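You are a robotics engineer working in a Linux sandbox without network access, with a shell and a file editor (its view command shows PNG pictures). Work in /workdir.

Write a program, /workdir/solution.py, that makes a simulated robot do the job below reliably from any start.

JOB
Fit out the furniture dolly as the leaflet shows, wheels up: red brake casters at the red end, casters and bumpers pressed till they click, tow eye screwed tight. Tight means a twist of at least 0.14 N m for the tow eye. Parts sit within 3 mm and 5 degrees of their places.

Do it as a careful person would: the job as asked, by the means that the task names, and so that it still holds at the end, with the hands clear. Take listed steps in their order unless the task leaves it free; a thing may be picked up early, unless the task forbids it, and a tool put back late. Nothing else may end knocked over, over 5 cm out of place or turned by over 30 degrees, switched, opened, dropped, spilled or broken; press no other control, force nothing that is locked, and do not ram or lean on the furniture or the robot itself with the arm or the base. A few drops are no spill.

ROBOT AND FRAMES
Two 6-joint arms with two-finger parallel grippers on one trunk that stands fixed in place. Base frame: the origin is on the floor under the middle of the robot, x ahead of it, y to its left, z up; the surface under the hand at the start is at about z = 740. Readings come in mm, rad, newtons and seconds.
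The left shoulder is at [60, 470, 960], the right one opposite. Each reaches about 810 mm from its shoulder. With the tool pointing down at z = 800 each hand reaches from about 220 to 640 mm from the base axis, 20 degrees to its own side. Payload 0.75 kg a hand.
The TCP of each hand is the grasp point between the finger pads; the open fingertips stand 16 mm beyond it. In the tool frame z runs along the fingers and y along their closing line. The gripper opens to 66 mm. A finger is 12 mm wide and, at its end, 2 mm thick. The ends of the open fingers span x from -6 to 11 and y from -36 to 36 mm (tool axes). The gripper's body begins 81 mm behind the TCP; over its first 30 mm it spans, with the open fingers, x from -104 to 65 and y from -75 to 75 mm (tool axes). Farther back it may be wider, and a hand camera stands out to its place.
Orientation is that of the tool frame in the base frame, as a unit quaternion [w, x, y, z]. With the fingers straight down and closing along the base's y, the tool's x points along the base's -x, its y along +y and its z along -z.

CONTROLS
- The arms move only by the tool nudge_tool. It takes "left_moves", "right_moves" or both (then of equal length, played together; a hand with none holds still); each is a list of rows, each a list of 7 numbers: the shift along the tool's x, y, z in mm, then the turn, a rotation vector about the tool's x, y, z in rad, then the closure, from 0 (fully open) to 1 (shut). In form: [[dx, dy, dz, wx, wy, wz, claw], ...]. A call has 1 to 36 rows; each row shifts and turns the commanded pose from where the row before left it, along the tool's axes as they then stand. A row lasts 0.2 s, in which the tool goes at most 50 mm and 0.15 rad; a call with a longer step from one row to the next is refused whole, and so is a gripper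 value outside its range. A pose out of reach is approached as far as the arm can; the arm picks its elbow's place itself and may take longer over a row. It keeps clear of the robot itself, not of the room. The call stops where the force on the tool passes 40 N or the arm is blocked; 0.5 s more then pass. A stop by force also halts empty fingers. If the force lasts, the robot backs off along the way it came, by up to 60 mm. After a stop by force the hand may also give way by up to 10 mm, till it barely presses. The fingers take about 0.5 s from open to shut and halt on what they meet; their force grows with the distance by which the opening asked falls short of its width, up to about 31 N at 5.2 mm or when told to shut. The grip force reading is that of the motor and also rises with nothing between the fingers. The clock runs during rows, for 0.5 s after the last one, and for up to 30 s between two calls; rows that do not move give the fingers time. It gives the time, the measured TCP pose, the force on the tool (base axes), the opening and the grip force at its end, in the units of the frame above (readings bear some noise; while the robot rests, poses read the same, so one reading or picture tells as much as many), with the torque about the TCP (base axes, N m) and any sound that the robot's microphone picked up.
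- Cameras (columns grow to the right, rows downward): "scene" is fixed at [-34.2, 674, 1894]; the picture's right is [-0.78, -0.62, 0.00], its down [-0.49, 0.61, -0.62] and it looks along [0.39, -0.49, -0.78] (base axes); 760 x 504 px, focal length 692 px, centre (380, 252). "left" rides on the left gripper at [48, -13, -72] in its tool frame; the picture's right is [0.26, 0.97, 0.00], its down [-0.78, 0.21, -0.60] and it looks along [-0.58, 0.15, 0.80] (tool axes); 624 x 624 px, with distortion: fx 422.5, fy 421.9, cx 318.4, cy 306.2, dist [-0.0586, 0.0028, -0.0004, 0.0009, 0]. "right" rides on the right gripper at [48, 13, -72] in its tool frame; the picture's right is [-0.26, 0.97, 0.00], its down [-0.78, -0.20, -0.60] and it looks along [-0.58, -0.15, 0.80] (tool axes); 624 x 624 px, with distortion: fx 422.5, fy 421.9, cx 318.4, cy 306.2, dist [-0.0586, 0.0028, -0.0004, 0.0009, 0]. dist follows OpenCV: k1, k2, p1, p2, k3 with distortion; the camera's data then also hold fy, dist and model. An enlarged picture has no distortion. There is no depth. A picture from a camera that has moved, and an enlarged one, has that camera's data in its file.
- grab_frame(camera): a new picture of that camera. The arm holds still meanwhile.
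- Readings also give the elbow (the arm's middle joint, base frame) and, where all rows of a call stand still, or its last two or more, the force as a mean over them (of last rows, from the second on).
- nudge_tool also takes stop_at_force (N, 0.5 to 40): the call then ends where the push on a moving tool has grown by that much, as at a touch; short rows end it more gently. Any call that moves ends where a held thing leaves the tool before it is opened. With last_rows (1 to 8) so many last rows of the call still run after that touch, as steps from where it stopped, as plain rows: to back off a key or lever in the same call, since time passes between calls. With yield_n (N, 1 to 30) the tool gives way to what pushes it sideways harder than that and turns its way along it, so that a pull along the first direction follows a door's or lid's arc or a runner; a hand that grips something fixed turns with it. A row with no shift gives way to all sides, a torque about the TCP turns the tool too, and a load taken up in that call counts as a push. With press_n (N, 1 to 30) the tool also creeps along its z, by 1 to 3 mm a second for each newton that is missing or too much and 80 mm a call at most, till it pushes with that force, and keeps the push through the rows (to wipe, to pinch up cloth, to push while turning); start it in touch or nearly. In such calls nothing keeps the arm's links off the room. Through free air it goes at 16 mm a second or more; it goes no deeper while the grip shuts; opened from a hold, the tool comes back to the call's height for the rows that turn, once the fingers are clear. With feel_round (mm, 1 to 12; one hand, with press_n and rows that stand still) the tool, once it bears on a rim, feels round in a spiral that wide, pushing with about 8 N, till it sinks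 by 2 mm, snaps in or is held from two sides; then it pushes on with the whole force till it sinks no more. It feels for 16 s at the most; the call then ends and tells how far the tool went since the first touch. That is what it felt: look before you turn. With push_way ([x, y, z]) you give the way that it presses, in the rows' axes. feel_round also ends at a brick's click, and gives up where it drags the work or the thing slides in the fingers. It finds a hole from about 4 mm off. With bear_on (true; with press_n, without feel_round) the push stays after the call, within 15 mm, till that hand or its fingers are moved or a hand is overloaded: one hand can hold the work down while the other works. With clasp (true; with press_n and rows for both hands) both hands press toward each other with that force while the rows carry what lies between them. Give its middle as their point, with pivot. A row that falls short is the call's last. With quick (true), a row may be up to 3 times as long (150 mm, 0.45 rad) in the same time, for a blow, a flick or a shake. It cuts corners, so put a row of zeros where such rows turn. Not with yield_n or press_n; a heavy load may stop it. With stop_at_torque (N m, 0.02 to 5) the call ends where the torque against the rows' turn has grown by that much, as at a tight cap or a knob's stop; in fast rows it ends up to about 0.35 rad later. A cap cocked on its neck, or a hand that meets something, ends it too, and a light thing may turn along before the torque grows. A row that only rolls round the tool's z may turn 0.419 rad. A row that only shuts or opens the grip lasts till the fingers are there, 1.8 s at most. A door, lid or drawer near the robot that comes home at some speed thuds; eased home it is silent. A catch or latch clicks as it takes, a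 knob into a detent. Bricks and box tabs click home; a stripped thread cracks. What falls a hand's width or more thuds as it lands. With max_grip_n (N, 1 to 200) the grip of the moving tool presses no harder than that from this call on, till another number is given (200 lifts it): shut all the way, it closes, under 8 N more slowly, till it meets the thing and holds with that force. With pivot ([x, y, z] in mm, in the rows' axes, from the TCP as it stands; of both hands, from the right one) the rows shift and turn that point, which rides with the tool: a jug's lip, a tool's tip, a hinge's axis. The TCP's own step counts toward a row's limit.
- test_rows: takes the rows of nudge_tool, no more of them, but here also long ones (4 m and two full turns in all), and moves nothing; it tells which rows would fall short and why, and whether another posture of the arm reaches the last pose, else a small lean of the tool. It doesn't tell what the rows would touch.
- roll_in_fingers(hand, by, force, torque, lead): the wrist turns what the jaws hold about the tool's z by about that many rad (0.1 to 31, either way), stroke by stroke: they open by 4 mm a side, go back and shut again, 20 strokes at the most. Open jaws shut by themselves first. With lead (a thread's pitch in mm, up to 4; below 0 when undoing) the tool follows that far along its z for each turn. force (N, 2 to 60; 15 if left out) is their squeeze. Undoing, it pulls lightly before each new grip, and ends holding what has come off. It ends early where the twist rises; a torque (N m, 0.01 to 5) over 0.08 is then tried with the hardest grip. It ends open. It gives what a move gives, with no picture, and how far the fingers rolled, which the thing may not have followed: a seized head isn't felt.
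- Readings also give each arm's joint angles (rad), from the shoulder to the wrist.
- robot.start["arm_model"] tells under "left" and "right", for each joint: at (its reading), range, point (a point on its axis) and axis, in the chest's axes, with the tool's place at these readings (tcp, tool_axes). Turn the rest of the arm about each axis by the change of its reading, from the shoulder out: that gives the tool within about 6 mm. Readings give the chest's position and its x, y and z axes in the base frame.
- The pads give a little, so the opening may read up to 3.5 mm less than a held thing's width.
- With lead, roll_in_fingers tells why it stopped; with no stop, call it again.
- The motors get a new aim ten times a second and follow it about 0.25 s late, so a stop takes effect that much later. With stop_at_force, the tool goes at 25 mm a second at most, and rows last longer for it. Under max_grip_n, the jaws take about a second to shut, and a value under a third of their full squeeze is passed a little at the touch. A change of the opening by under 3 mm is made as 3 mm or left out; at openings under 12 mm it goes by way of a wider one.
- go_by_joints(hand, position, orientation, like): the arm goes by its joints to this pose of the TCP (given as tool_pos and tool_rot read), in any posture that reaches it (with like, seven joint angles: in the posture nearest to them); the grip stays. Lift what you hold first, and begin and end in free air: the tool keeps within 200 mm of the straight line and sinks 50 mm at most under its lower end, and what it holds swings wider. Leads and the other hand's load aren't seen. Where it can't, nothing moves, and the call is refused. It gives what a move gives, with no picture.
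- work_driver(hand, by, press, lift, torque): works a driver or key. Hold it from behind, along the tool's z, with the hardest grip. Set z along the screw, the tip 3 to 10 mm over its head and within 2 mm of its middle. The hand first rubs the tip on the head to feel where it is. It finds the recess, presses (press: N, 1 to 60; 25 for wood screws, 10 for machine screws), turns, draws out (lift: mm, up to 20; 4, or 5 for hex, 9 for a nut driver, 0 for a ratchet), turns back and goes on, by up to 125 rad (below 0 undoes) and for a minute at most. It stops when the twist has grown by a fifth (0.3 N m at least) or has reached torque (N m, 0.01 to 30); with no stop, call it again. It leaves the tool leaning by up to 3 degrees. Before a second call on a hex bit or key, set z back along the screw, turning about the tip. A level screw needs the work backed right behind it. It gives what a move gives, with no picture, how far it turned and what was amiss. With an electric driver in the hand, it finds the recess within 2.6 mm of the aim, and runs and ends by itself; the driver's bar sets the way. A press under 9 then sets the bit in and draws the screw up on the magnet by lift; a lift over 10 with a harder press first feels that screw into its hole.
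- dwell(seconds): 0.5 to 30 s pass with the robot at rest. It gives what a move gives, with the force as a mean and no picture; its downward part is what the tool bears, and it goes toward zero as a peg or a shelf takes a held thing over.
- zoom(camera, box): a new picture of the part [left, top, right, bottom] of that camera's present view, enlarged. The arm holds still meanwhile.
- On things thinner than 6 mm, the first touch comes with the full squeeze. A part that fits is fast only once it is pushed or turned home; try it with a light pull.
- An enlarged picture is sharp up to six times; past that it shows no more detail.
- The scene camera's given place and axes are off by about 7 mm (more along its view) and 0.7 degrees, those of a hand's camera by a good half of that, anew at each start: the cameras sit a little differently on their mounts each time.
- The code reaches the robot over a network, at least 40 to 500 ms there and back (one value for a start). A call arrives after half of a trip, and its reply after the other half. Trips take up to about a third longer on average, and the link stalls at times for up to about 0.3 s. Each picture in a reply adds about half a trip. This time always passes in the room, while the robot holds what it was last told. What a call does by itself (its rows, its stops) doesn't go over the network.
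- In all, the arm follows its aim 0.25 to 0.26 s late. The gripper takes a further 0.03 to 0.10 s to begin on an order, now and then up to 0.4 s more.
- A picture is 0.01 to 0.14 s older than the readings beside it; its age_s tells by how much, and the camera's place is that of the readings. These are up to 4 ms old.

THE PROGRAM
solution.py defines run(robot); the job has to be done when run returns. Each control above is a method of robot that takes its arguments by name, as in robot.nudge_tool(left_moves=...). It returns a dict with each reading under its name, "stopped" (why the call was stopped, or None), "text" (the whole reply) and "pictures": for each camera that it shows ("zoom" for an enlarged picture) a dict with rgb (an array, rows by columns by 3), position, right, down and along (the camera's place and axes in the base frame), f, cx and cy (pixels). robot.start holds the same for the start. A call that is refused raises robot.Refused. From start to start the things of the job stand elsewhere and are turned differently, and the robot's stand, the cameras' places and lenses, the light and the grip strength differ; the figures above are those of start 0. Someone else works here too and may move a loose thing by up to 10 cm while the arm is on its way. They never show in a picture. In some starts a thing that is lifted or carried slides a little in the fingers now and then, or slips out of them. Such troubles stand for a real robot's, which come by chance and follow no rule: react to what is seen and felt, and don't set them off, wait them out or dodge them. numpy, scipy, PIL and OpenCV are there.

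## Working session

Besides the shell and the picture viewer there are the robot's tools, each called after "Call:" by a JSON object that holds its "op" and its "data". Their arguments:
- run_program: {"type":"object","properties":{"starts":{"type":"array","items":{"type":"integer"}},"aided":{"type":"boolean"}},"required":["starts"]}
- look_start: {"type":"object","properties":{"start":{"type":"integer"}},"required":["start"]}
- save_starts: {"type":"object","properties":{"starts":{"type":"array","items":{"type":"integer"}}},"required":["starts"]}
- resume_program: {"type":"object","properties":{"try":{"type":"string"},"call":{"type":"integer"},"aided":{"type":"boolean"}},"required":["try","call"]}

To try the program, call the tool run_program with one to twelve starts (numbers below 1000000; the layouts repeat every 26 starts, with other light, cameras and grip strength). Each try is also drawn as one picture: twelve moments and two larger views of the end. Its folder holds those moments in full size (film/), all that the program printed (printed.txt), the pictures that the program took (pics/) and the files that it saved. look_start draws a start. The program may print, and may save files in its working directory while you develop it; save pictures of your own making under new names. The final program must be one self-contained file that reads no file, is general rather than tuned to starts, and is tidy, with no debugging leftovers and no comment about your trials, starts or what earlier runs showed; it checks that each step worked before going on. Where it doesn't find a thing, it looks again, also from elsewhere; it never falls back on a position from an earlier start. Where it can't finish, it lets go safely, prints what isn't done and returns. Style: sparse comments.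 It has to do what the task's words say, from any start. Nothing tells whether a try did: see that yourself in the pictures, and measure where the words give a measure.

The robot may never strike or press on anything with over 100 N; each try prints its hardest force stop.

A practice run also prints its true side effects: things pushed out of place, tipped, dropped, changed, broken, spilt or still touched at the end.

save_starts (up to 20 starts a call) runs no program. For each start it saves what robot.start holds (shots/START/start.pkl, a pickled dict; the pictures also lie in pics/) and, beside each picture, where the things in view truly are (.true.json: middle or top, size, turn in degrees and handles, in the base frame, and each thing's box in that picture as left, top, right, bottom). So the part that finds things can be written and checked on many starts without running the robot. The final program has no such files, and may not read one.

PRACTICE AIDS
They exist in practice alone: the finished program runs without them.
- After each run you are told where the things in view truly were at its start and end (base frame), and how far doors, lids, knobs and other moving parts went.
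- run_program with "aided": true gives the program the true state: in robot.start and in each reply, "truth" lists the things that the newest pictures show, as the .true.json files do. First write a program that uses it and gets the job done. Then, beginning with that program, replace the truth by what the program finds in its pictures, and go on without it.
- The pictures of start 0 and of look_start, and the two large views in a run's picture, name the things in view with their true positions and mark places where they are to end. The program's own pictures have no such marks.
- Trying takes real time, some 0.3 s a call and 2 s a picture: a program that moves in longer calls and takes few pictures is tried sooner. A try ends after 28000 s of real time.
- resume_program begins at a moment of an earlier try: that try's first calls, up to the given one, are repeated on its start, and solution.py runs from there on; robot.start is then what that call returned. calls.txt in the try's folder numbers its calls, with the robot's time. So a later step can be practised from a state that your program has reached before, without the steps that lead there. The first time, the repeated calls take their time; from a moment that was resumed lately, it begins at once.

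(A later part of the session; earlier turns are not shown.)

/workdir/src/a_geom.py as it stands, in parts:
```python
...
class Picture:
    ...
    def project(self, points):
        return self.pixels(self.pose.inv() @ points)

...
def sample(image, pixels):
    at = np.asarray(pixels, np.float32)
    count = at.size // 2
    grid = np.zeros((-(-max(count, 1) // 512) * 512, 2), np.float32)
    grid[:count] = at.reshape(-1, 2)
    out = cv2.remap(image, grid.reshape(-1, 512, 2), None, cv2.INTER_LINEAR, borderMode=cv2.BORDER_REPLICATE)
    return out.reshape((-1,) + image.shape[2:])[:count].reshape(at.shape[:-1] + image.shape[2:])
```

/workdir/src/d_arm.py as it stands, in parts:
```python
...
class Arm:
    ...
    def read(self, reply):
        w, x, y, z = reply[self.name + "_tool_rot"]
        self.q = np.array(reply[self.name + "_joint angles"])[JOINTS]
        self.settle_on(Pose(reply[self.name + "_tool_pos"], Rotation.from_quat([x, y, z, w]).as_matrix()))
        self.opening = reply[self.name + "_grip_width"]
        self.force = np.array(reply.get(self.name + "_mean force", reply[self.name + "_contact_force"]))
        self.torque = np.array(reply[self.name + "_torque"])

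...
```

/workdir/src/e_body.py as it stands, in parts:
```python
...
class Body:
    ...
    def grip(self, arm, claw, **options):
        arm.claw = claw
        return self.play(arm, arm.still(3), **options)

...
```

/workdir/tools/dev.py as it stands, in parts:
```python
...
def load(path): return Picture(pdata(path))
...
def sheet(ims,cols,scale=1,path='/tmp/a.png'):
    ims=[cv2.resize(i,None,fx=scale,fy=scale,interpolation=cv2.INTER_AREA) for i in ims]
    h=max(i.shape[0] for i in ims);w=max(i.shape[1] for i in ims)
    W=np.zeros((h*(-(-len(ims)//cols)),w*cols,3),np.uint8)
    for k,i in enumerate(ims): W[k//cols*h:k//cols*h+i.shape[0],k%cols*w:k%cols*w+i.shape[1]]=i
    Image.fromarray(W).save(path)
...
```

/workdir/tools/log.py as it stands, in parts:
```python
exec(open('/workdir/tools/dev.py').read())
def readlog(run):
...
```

View /tmp/a.png

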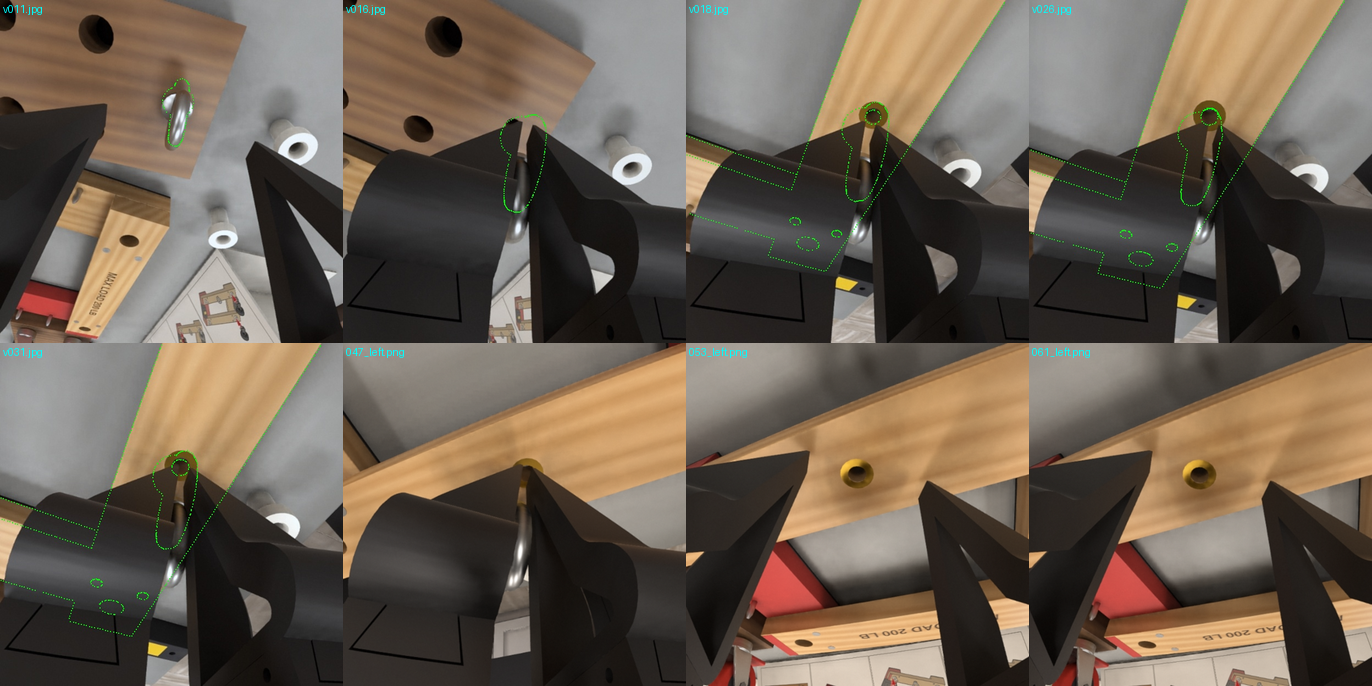

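```bash
cd /workdir
cat > /tmp/t4.py <<'E'
exec(open('/workdir/tools/dev.py').read())
ims=[]
for s in range(13):
    p=load(f'shots/{s}/pics/000_scene'); 
    X,Y=np.meshgrid(np.arange(880,140,-2.5),np.arange(560,-560,-2.5),indexing='ij')
    im=np.clip(sample(p.rgb,p.project(np.stack([X,Y,X*0+740],-1))),0,255).astype(np.uint8)
    for x in (200,300): im[int((880-x)/2.5),::4]=(255,255,0)
    for sy in(470,-470): cv2.circle(im,(int((560-sy)/2.5),int((880-60)/2.5)),int(590/2.5),(0,255,0),1)
    cv2.putText(im,str(s),(5,20),0,.7,(0,255,255),2); ims.append(im)
sheet(ims,3)
E
python3 /tmp/t4.py
```

```text
(no output)
```

View /tmp/a.png

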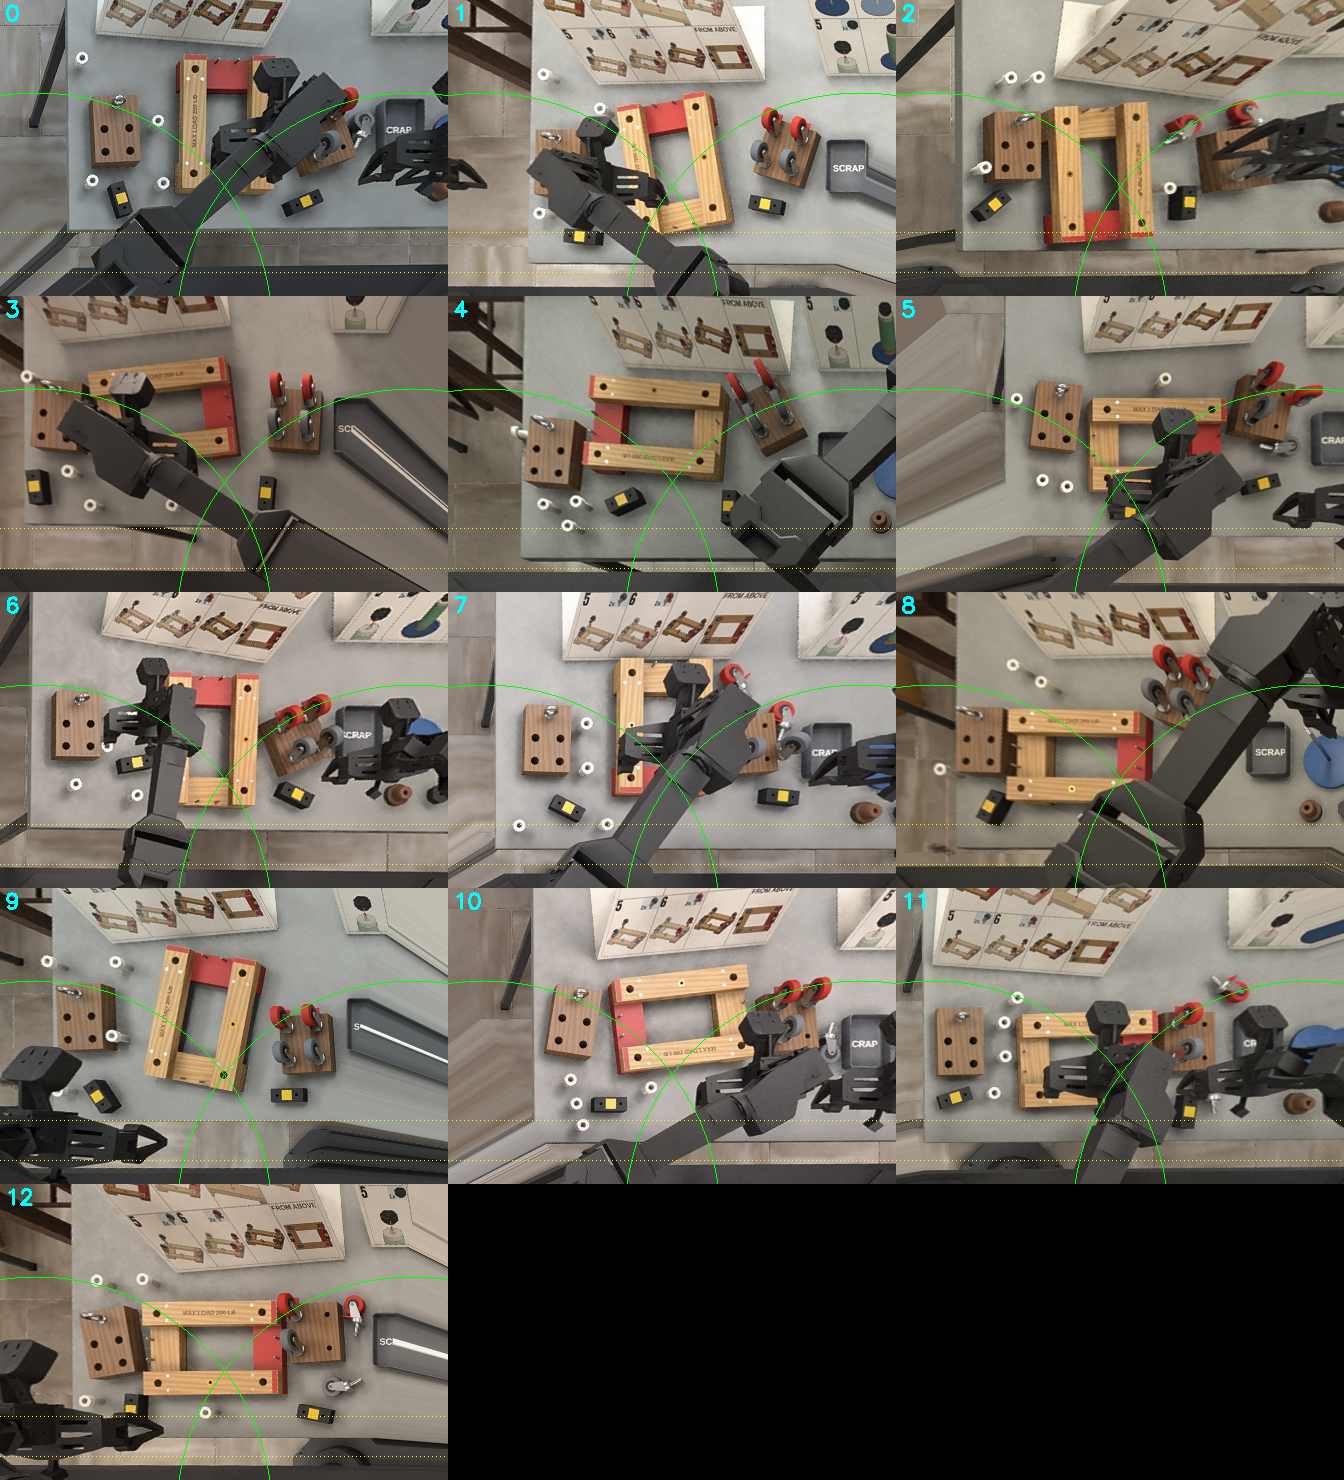

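```bash
cd /workdir && ls -la . src exp tools runs && wc -l src/* exp/* tools/*
```

```text
.:
total 96
drwxr-xr-x 10 agent agent  4096 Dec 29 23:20 .
drwxr-xr-x 22 root  root   4096 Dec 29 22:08 ..
drwxr-xr-x  2 agent agent  4096 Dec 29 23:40 __pycache__
drwxr-xr-x  2 agent agent  4096 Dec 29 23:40 exp
drwxr-xr-x  2 agent agent  4096 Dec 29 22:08 pics
drwxr-xr-x  9 agent agent  4096 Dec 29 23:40 runs
drwxr-xr-x 15 agent agent  4096 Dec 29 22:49 shots
-rw-r--r--  1 agent agent 48681 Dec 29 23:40 solution.py
drwxr-xr-x  2 agent agent  4096 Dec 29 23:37 src
drwxr-xr-x  3 agent agent  4096 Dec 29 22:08 start0
drwxr-xr-x  2 agent agent  4096 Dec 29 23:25 tools

exp:
total 36
drwxr-xr-x  2 agent agent 4096 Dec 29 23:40 .
drwxr-xr-x 10 agent agent 4096 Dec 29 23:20 ..
-rw-r--r--  1 agent agent 2384 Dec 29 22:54 base.py
-rw-r--r--  1 agent agent 2159 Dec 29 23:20 e1.py
-rw-r--r--  1 agent agent 1460 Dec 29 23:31 e2.py
-rw-r--r--  1 agent agent 3778 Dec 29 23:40 e3.py
-rw-r--r--  1 agent agent 7460 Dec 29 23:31 spy.py
-rw-r--r--  1 agent agent 1226 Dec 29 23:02 views.py

runs:
total 36
drwxr-xr-x  9 agent agent 4096 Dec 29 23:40 .
drwxr-xr-x 10 agent agent 4096 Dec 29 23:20 ..
drwxr-xr-x  4 agent agent 4096 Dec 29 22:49 002_start0
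drwxr-xr-x  4 agent agent 4096 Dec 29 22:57 003_start12
drwxr-xr-x  4 agent agent 4096 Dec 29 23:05 004_start12
drwxr-xr-x  4 agent agent 4096 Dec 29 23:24 005_start12
drwxr-xr-x  4 agent agent 4096 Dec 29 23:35 006_start12
drwxr-xr-x  4 agent agent 4096 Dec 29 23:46 007_start12
drwxr-xr-x  4 agent agent 4096 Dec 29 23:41 007_start9

src:
total 52
drwxr-xr-x  2 agent agent  4096 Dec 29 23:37 .
drwxr-xr-x 10 agent agent  4096 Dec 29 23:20 ..
-rw-r--r--  1 agent agent  4783 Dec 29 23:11 a_geom.py
-rw-r--r--  1 agent agent 13029 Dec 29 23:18 b_model.py
-rw-r--r--  1 agent agent  4059 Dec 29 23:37 c_parts.py
-rw-r--r--  1 agent agent  7380 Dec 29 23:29 d_arm.py
-rw-r--r--  1 agent agent  8192 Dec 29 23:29 e_body.py

tools:
total 36
drwxr-xr-x  2 agent agent 4096 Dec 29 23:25 .
drwxr-xr-x 10 agent agent 4096 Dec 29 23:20 ..
-rw-r--r--  1 agent agent 1411 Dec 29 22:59 cv.py
-rw-r--r--  1 agent agent 2773 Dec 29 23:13 dev.py
-rw-r--r--  1 agent agent  450 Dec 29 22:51 lay.py
-rw-r--r--  1 agent agent  349 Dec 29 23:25 log.py
-rwxr-xr-x  1 agent agent  109 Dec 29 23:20 mk.sh
-rw-r--r--  1 agent agent  529 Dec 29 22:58 mont.py
-rw-r--r--  1 agent agent  812 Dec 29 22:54 reach.py
  147 src/a_geom.py
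  242 src/b_model.py
   77 src/c_parts.py
  138 src/d_arm.py
  171 src/e_body.py
   43 exp/base.py
   28 exp/e1.py
   15 exp/e2.py
   45 exp/e3.py
  113 exp/spy.py
   21 exp/views.py
   25 tools/cv.py
   49 tools/dev.py
    8 tools/lay.py
    8 tools/log.py
    2 tools/mk.sh
   10 tools/mont.py
   12 tools/reach.py
 1154 total
```

```bash
cd /workdir && cat src/a_geom.py src/b_model.py src/c_parts.py
```

```text
import itertools
import math

import cv2
import numpy as np
from scipy import ndimage
from scipy.spatial import ConvexHull
from scipy.spatial.transform import Rotation

HANDS = ("left", "right")
TABLE = 740.0
EX, EY, EZ = np.eye(3)
DEG = math.pi / 180


# ---------------------------------------------------------------- geometry

def vec(*values):
    return np.array(values, float)


def norm(v):
    return float(np.linalg.norm(v))


def unit(v):
    v = np.asarray(v, float)
    return v / np.maximum(np.linalg.norm(v, axis=-1, keepdims=True), 1e-12)


def wrap(angle):
    return (angle + math.pi) % (2 * math.pi) - math.pi


def turn(v):
    return cv2.Rodrigues(np.asarray(v, float).reshape(3, 1))[0]


def rotvec(R):
    return Rotation.from_matrix(R).as_rotvec()


def heading(v):
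    return math.atan2(v[1], v[0])


def swing(a, b):
    """The shortest rotation that takes direction a to direction b."""
    axis = np.cross(a, b)
    return turn(unit(axis) * math.atan2(norm(axis), np.dot(a, b)))


class Pose:
    def __init__(self, p=(0, 0, 0), R=None):
        self.p = np.array(p, float)
        self.R = np.eye(3) if R is None else np.array(R, float)

    def __matmul__(self, other):
        if isinstance(other, Pose):
            return Pose(self.p + self.R @ other.p, self.R @ other.R)
        return np.asarray(other, float) @ self.R.T + self.p

    def inv(self):
        return Pose(-self.R.T @ self.p, self.R.T)

    def moved(self, shift):
        return Pose(self.p + shift, self.R)

    def turned(self, R, about=None):
        about = self.p if about is None else about
        return Pose(about + R @ (self.p - about), R @ self.R)

    def toward(self, other, share):
        step = turn(rotvec(other.R @ self.R.T) * share)
        return Pose(self.p + share * (other.p - self.p), step @ self.R)

    @property
    def yaw(self):
        return heading(self.R[:, 0])


def flat(x, y, yaw=0.0, z=TABLE):
    return Pose((x, y, z), turn(EZ * yaw))


class Picture:
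    """A camera picture with its lens and the camera's pose as given."""

    def __init__(self, data):
        self.rgb = np.asarray(data["rgb"])[..., :3].astype(np.float32)
        u, _, v = np.linalg.svd(np.array([data["right"], data["down"], data["along"]], float).T)
        self.given = Pose(data["position"], u @ v)
        self.pose = self.given
        self.f = vec(data["f"], data.get("fy", data["f"]))
        self.centre = vec(data["cx"], data["cy"]) - 0.5
        self.dist = np.array(data.get("dist", np.zeros(5)), float)
        self.size = vec(self.rgb.shape[1], self.rgb.shape[0])
        self.hidden = np.zeros(self.rgb.shape[:2], bool)
        self.blurs = {}

    def pixels(self, points):
        """Pixels of points given in the camera's own axes."""
        depth = np.maximum(points[..., 2], 1.0)
        x, y = np.clip(points[..., 0] / depth, -2, 2), np.clip(points[..., 1] / depth, -2, 2)
        r = np.minimum(x * x + y * y, 2.5)
        k1, k2, p1, p2, k3 = self.dist
        gain = 1 + r * (k1 + r * (k2 + r * k3))
        xy = np.stack([x * gain + 2 * p1 * x * y + p2 * (r + 2 * x * x),
                       y * gain + 2 * p2 * x * y + p1 * (r + 2 * y * y)], -1)
        return xy * self.f + self.centre

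    def project(self, points):
        return self.pixels(self.pose.inv() @ points)

    def rays(self, pixels):
        """Directions of pixels in the camera's own axes."""
        want = np.asarray(pixels, float)
        ray = np.concatenate([(want - self.centre) / self.f, np.ones(want.shape[:-1] + (1,))], -1)
        for _ in range(4 if self.dist.any() else 0):
            ray[..., :2] += (want - self.pixels(ray)) / self.f
        return ray

    def on_level(self, pixels, z):
        ray = self.rays(pixels) @ self.pose.R.T
        return self.pose.p + ray * ((z - self.pose.p[2]) / np.minimum(ray[..., 2:], -1e-3))

    def shows(self, pixels, margin=3):
        inside = np.all((pixels >= margin) & (pixels <= self.size - 1 - margin), -1)
        at = np.clip(np.rint(pixels), 0, self.size - 1).astype(int)
        return inside & ~self.hidden[at[..., 1], at[..., 0]]

    def blurred(self, sigma):
        if sigma not in self.blurs:
            self.blurs[sigma] = cv2.GaussianBlur(self.rgb, (0, 0), sigma)
        return self.blurs[sigma]

    def colours(self, pixels, sigma=0.7):
        return sample(self.blurred(sigma), pixels)


def sample(image, pixels):
    at = np.asarray(pixels, np.float32)
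    count = at.size // 2
    grid = np.zeros((-(-max(count, 1) // 512) * 512, 2), np.float32)
    grid[:count] = at.reshape(-1, 2)
    out = cv2.remap(image, grid.reshape(-1, 512, 2), None, cv2.INTER_LINEAR, borderMode=cv2.BORDER_REPLICATE)
    return out.reshape((-1,) + image.shape[2:])[:count].reshape(at.shape[:-1] + image.shape[2:])


# ---------------------------------------------------------------- shapes

PAINT = {"table": (140, 140, 140), "wood": (218, 173, 118), "red": (192, 64, 62), "hole": (38, 24, 14),
         "white": (228, 228, 226), "black": (50, 50, 54), "void": (14, 14, 14), "yellow": (224, 188, 58),
         "grey": (100, 102, 108), "hub": (56, 56, 58), "block": (142, 105, 76), "screw": (190, 190, 192),
         "steel": (150, 150, 150), "brass": (180, 150, 70), "bore": (110, 110, 108), "finger": (26, 26, 28)}
PAINT_INDEX = {name: i for i, name in enumerate(PAINT)}
COLOURS = np.array(list(PAINT.values()), float)
DARK = [PAINT_INDEX[name] for name in ("hole", "black", "void", "finger", "hub")]
SHINY = [PAINT_INDEX[name] for name in ("steel", "brass")]


class Solid:
    """A convex body of one colour."""

    def __init__(self, points, paint, used=True):
        points = np.asarray(points, float)
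        hull = ConvexHull(points)
        self.paint, self.used = PAINT_INDEX[paint], used
        self.corners = points[hull.vertices]
        self.planes = hull.equations[np.unique(hull.equations.round(5), axis=0, return_index=True)[1]]
        self.centre = (points.min(0) + points.max(0)) / 2
        self.radius = np.linalg.norm(points - self.centre, axis=1).max() + 0.1
        face, corner = np.nonzero(hull.neighbors > np.arange(len(hull.neighbors))[:, None])
        sides = np.stack([hull.equations[face], hull.equations[hull.neighbors[face, corner]]], 1)
        ends = np.stack([points[hull.simplices[face, (corner + k) % 3]] for k in (1, 2)], 1)
        bend = np.sum(sides[:, 0, :3] * sides[:, 1, :3], 1)
        real = bend < 0.99995
        self.sides, self.ends, self.sharp = sides[real], ends[real], bend[real] < 0.5

    def outline(self, eye):
        front = self.sides[..., :3] @ eye + self.sides[..., 3] > 0
        return self.ends[(front[:, 0] != front[:, 1]) | (front[:, 0] & self.sharp)]

    def hit(self, eye, rays):
        """Distance along each unit ray and the normal met; infinite for a miss."""
        reach, normal = np.full(len(rays), np.inf), np.zeros((len(rays), 3))
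        offset = self.centre - eye
        near = np.nonzero(offset @ offset - (rays @ offset) ** 2 < self.radius ** 2)[0]
        if len(near):
            slope = rays[near] @ self.planes[:, :3].T
            slope[np.abs(slope) < 1e-9] = 1e-9
            at = -(self.planes[:, :3] @ eye + self.planes[:, 3]) / slope
            entry = np.where(slope < 0, at, -np.inf)
            first = entry.max(1)
            met = (first < np.where(slope > 0, at, np.inf).min(1)) & (first > 0)
            reach[near[met]], normal[near[met]] = first[met], self.planes[entry[met].argmax(1), :3]
        return reach, normal


def box(xs, ys, zs, paint, used=True):
    return Solid(list(itertools.product(xs, ys, zs)), paint, used)


def lathe(profile, paint, at=(0, 0, 0), axis=EZ, sides=32, used=True):
    angles = np.arange(sides) * 2 * math.pi / sides
    grow = 2 / (1 + math.cos(math.pi / sides))
    points = [(r * grow * math.cos(a), r * grow * math.sin(a), z) for r, z in profile for a in angles]
    return Solid(Pose(at, swing(EZ, axis)) @ points, paint, used)


def disc(radius, paint, at, axis=EZ, thick=0.06, used=True):
    return lathe([(radius, 0), (radius, thick)], paint, at, axis, 24, used)


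def cast(scene, eye, rays):
    """What the rays meet first among (solids, pose) pairs: distance, paint and normal."""
    reach, paint = np.full(len(rays), np.inf), np.zeros(len(rays), int)
    normal = np.tile(EZ, (len(rays), 1))
    for solids, pose in scene:
        local_eye, local_rays = pose.inv() @ eye, rays @ pose.R
        for solid in solids:
            distance, met = solid.hit(local_eye, local_rays)
            nearer = distance < reach
            reach[nearer], paint[nearer], normal[nearer] = distance[nearer], solid.paint, met[nearer] @ pose.R.T
    return reach, paint, normal


# ---------------------------------------------------------------- fitting a shape to a picture

class Edges:
    """Points on the visible edges of a shape, with the change of colour expected across each."""

    def __init__(self, picture, solids, pose, others=(), spacing=5.0, backdrop="table", margin=0):
        to_camera = picture.pose.inv() @ pose
        ends = np.concatenate([s.outline(to_camera.inv().p) for s in solids if s.used])
        length = np.linalg.norm(ends[:, 1] - ends[:, 0], axis=1)
        which = np.repeat(np.arange(len(ends)), np.ceil(length / 0.5).astype(int))
        share = (np.arange(len(which)) - np.searchsorted(which, which) + 0.5) / np.bincount(which)[which]
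        way = unit(ends[which, 1] - ends[which, 0])
        points = ends[which, 0] + way * (share * length[which])[:, None]
        seen = to_camera @ points
        pixels = picture.pixels(seen)
        along = picture.pixels(to_camera @ (points + 0.5 * way)) - pixels
        run = np.cumsum(np.minimum(np.linalg.norm(along, axis=1), spacing))
        keep = (np.diff(np.floor(run / spacing), prepend=0) > 0) & (seen[:, 2] > 15)
        keep &= np.all(np.abs(seen[:, :2]) < 1.2 * seen[:, 2:], 1)
        keep &= np.all((pixels > -margin) & (pixels < picture.size + margin), 1)
        points, seen, pixels = points[keep], seen[keep], pixels[keep]
        across = unit(along[keep])[:, ::-1] * (1, -1)

        rays = [unit(seen)] + [unit(picture.rays(pixels + side * 1.3 * across)) for side in (1, -1)]
        reach, paint, normal = cast([(solids, pose), *others], picture.pose.p, np.concatenate(rays) @ picture.pose.R.T)
        reach, paint, normal = reach.reshape(3, -1), paint.reshape(3, -1)[1:], normal.reshape(3, -1, 3)[1:]
        beyond = np.isinf(reach[1:])
        paint[beyond] = PAINT_INDEX[backdrop or "table"]
        colour = COLOURS[paint] * (0.62 + 0.38 * np.clip(normal[..., 2:], 0, 1))
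        hue = unit(colour[0]) - unit(colour[1])
        dark = np.isin(paint, DARK).any(0)
        by_hue = (np.linalg.norm(hue, axis=1) > 0.1) & ~dark
        step = colour[0] - colour[1]
        probe = np.where(by_hue[:, None], unit(hue), np.sign(step.sum(1, keepdims=True) + 1e-6) * unit(np.ones(3)))
        contrast = np.sum(probe * step, 1) / (colour.mean((0, 2)) + 15)
        loose = np.isin(paint, SHINY).any(0) & ~by_hue & ~dark
        loose |= (paint == PAINT_INDEX["white"]).any(0) & ~by_hue & (contrast < 0.2)
        if backdrop is None:
            loose |= beyond.any(0) & ~dark
        loose &= paint[0] != paint[1]
        keep = (reach[0] > np.linalg.norm(seen, axis=1) - 0.4) & (loose | (contrast > 0.1))
        keep &= ~np.isin(paint, SHINY).all(0)
        if not np.isin(PAINT_INDEX["finger"], [s.paint for s in solids]):
            keep &= (paint != PAINT_INDEX["finger"]).all(0)
        self.points, self.pixels, self.across = points[keep], pixels[keep], across[keep]
        self.probe, self.loose = probe[keep], loose[keep]
        self.contrast = np.where(loose, 0.4, np.clip(contrast, 0.15, 1.0))[keep]
        self.weight = np.where(loose, 0.4, np.where(paint[0] == paint[1], 0.4, 1.0))[keep]

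    def response(self, picture, pixels, sigma, pick=slice(None)):
        """How well the picture shows each edge at these pixels (edges by places by 2); 1 is as expected."""
        reach = self.across[pick, None] * (0.6 + 0.9 * sigma)
        ahead, behind = picture.colours(pixels + reach, sigma), picture.colours(pixels - reach, sigma)
        change = ahead - behind
        value = np.where(self.loose[pick, None], np.linalg.norm(change, axis=2), np.sum(change * self.probe[pick, None], 2))
        light = ndimage.uniform_filter1d((ahead + behind).mean(2) / 2, 5, axis=1, mode="nearest") + 15
        return value / light / (0.6 * self.contrast[pick, None]) * picture.shows(pixels)


def spread(shift, tilt, spin=None, axes=None):
    """Covariance of a pose's error: a shift in mm and a turn in degrees."""
    angles = np.broadcast_to(tilt, 3) if spin is None else (tilt, tilt, spin)
    cov = np.diag(np.r_[np.broadcast_to(shift, 3), np.array(angles) * DEG] ** 2)
    both = np.kron(np.eye(2), np.eye(3) if axes is None else axes)
    return both @ cov @ both.T


def skew(v):
    return np.cross(np.eye(3), v)


def about(cov, lever):
    """The same covariance told at a point that lies `lever` from the first."""
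    move = np.eye(6)
    move[:3, 3:] = -skew(lever)
    return move @ cov @ move.T


def gap(pose, base):
    return np.r_[pose.p - base.p, rotvec(pose.R @ base.R.T)]


def stepped(pose, delta):
    return Pose(pose.p + delta[:3], turn(delta[3:]) @ pose.R)


class Fit:
    def __init__(self, pose, information=None, score=0.0, count=0):
        self.pose, self.score, self.count = pose, score, count
        self.information = np.zeros((6, 6)) if information is None else information


def pixel_slopes(picture, edges, pose):
    arms = edges.points @ pose.R.T
    moves = [np.tile(e, (len(arms), 1)) for e in np.eye(3)] + [np.cross(e, arms) for e in np.eye(3)]
    here = picture.project(arms + pose.p)
    steps = [0.05] * 3 + [0.0005] * 3
    return here, np.stack([np.sum((picture.project(arms + pose.p + m * s) - here) * edges.across, 1) / s
                           for m, s in zip(moves, steps)], 1)


def slide(picture, solids, pose, radius, others=(), backdrop="table", best=1):
    """Turns of the line of sight, up to `radius` pixels, that lay the shape best on the picture."""
    edges = Edges(picture, solids, pose, others, 4.0, backdrop, margin=radius / 2)
    if len(edges.points) < 8:
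        return []
    pick = slice(None, None, max(1, len(edges.points) // 260))
    pitch = 2.0 if radius <= 40 else 3.0
    steps = np.arange(-math.ceil(radius / pitch), math.ceil(radius / pitch) + 1) * pitch
    shifts = np.stack(np.meshgrid(steps, steps), -1).reshape(-1, 2)
    value = np.clip(edges.response(picture, edges.pixels[pick, None] + shifts, pitch * 0.8, pick), -0.3, 0.8)
    score = (edges.weight[pick] @ value / edges.weight[pick].sum()).reshape(len(steps), -1)
    peaks = np.flatnonzero(score == ndimage.maximum_filter(score, 5))
    middle, found = edges.pixels.mean(0), []
    for i in peaks[np.argsort(-score.flat[peaks])][:best]:
        sight = unit(picture.rays(np.array([middle, middle + shifts[i]]))) @ picture.pose.R.T
        found.append((score.flat[i], swing(*sight)))
    return found


def refine(picture, solids, pose, cov, others=(), backdrop="table", prior=None, reaches=(9, 6, 4, 3, 2.5)):
    """Least squares on the edges' offsets, held to the prior pose by its covariance."""
    prior, stiffness = prior or pose, np.linalg.inv(cov)
    fit, edges = Fit(pose), None
    for level, reach in enumerate(reaches):
        if level % 2 == 0:
            edges = Edges(picture, solids, pose, others, 4.0, backdrop)
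            if len(edges.points) < 8:
                return Fit(pose)
        here, slopes = pixel_slopes(picture, edges, pose)
        offsets = np.linspace(-reach, reach, 2 * int(2 * reach) + 1)
        value = edges.response(picture, here[:, None] + offsets[:, None] * edges.across[:, None], 1.2 if reach > 4 else 0.7)
        peak = (value[:, 1:-1] >= value[:, :-2]) & (value[:, 1:-1] > value[:, 2:])
        merit = peak * np.minimum(value[:, 1:-1], 0.8 + 0.2 * value[:, 1:-1]) * np.exp(-0.7 * (offsets[1:-1] / reach) ** 2)
        at, rows = merit.argmax(1) + 1, np.arange(len(here))
        left, top, right = value[rows, at - 1], value[rows, at], value[rows, at + 1]
        offset = offsets[at] + (offsets[1] - offsets[0]) * 0.5 * np.clip((right - left) / (2 * top - left - right + 1e-9), -1, 1)
        strength = np.clip((top - 0.15) / 0.4, 0, 1) * (merit.max(1) > 0) * edges.weight
        delta, lag = np.zeros(6), gap(pose, prior)
        for scale in (0.6 * reach, 0.4 * reach, 0.3 * reach, 0.3 * reach):
            weight = strength / (1 + ((offset - slopes @ delta) / scale) ** 2) ** 2
            information = slopes.T @ (slopes * weight[:, None]) / 1.5 ** 2
            delta = np.linalg.solve(information + stiffness, slopes.T @ (weight * offset) / 1.5 ** 2 - stiffness @ lag)
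        pose = stepped(pose, delta)
        good = strength * (np.abs(offset - slopes @ delta) < 1.5)
        in_view = edges.weight * picture.shows(here)
        fit = Fit(pose, information, good.sum() / max(in_view.sum(), 8), good.sum())
    return fit


def locate(picture, solids, guesses, cov, radius, others=(), backdrop="table", tries=2):
    """The best fit of a shape near any of the guessed poses."""
    starts = [(score, guess, R) for guess in guesses
              for score, R in slide(picture, solids, guess, radius, others, backdrop, tries)]
    starts.sort(key=lambda start: -start[0])
    fits = [Fit(guesses[0])]
    for score, guess, R in starts[:tries]:
        if score > 0.6 * starts[0][0]:
            moved = Pose(guess.turned(R, picture.pose.p).p, guess.R)
            eased = cov + spread(norm(moved.p - guess.p) / 2, 0)
            fits.append(refine(picture, solids, moved, eased, others, backdrop, guess))
    return max(fits, key=lambda fit: fit.score * min(fit.count, 40))


# ---------------------------------------------------------------- the things, in their own axes (mm)

RAIL_TOP, BAR_TOP, BLOCK_TOP = 41.0, 22.0, 34.0
FLANGE, SHANK, STEM, EYE_SHANK = 10.0, 28.0, 30.0, 11.0
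SOCKETS = [vec(x, y, RAIL_TOP) for x in (-125, 125) for y in (-82.5, 82.5)]
INSERT = vec(0, -82.5, RAIL_TOP)
PIN_X, PIN_Y, PIN_HEIGHT = 152.3, 24.0, 17.0
AXLE = vec(14, 0, 43)


def frame_shape():
    solids = [disc(8, "brass", INSERT, used=False), disc(4.15, "hole", INSERT, thick=0.12)]
    for side in (-1, 1):
        solids += [box((-160, 160), (55 * side, 110 * side), (BAR_TOP, RAIL_TOP), "wood"),
                   box((90 * side, 160 * side), (-110, 110), (2, BAR_TOP), "red" if side > 0 else "wood"),
                   box((91 * side, 159 * side), (-109, 109), (0, 2), "void", used=False),
                   box((147.5, 159), (56.5 * side, 108.5 * side), (RAIL_TOP, RAIL_TOP + 0.06), "red")]
        for end in (-1, 1):
            solids += [disc(4, "screw", (101 * end, y * side, RAIL_TOP), thick=0.5) for y in (65.5, 99.5)]
            solids.append(lathe([(3, 0), (3, PIN_HEIGHT - 4), (1.5, PIN_HEIGHT)], "steel",
                                (PIN_X * end, PIN_Y * side, BAR_TOP), sides=12, used=False))
    return solids + [disc(9.25, "hole", socket) for socket in SOCKETS]


def bushing_shape():
    return [lathe([(14, 0), (14, FLANGE)], "white"), disc(7, "bore", (0, 0, FLANGE)),
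            lathe([(6.5, -SHANK), (9, 3.5 - SHANK), (9, 0)], "white")]


def bumper_shape():
    return [box((-17, 17), (-40, 40), (0, 25.8), "black"), box((-12.2, 12.2), (-12.2, 12.2), (25.8, 26), "yellow"),
            *[disc(3.9, "void", (0, y, 25.8)) for y in (-PIN_Y, PIN_Y)]]


def caster_shape(paint):
    tread = [(22.5, -9), (24.25, -8.25), (25, -6.5), (25, 6.5), (24.25, 8.25), (22.5, 9)]
    plate = [(-13.8, 12), (13.6, 12)] + [(AXLE[0] + 7.7 * math.cos(a), AXLE[2] + 7.7 * math.sin(a))
                                         for a in np.arange(5) * math.pi / 4]
    solids = [lathe(tread, paint, AXLE, EY), lathe([(15, -9.2), (15, 9.2)], "hub", AXLE, EY),
              lathe([(14, 0), (16, 2), (16, 10), (14, 12)], "steel"),
              lathe([(3.2, -STEM), (5, 6 - STEM), (5, 0)], "steel", sides=16)]
    solids += [Solid([(x, side * y, z) for x, z in plate for y in (10.8, 12.8)], "steel") for side in (-1, 1)]
    return solids + [box((12, 40), (-10.5, 10.5), (11.7, 15.5), "red")] * (paint == "red")


def eye_shape():
    ring = [[((14.9 + 3.9 * math.cos(b)) * math.cos(a), 3.9 * math.sin(b), 21.2 + (14.9 + 3.9 * math.cos(b)) * math.sin(a))
             for b in np.arange(12) * math.pi / 6] for a in np.arange(21) * math.pi / 10]
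    return [lathe([(9.9, 0), (9.9, 2.6)], "steel"), lathe([(3, -EYE_SHANK), (4, 1 - EYE_SHANK), (4, 0)], "steel", sides=16),
            *[Solid(a + b, "steel") for a, b in zip(ring, ring[1:])]]


def block_shape(half, holes, radius):
    return [box((-half[0], half[0]), (-half[1], half[1]), (0, BLOCK_TOP), "block"),
            *[disc(radius, "hole", hole) for hole in holes]]


def finger_shapes(opening):
    wedge = [(8.4, -0.07, 16), (-1.6, -0.07, 16), (8.3, 1.85, 16), (-1.6, 1.85, 16),
             (22.7, 7.2, -36), (-19.9, 4.9, -36), (18.9, 24.25, -36), (-19.9, 24.25, -36)]
    return [Solid([(x, side * (opening / 2 + y), z) for x, y, z in wedge], "finger") for side in (-1, 1)]


def carriage_shapes(opening):
    return [box((-26, 25), (side * (opening / 2 + 5), side * (opening / 2 + 60)), (-58, -30), "finger", used=False)
            for side in (-1, 1)]


BUSHING_HOLES = [vec(x, y, BLOCK_TOP) for x in (-30, 30) for y in (-55, 0)]
EYE_HOLE = vec(0, 55, BLOCK_TOP)
CASTER_HOLES = [vec(x, y, BLOCK_TOP) for x in (-35, 35) for y in (-40, 40)]
SHAPES = {"frame": frame_shape(), "bushing": bushing_shape(), "bumper": bumper_shape(), "eye": eye_shape(),
          "plain caster": caster_shape("grey"), "brake caster": caster_shape("red"),
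          "bushing block": block_shape((55, 80), BUSHING_HOLES, 9.8),
          "caster block": block_shape((60, 70), CASTER_HOLES, 6.2)}
```

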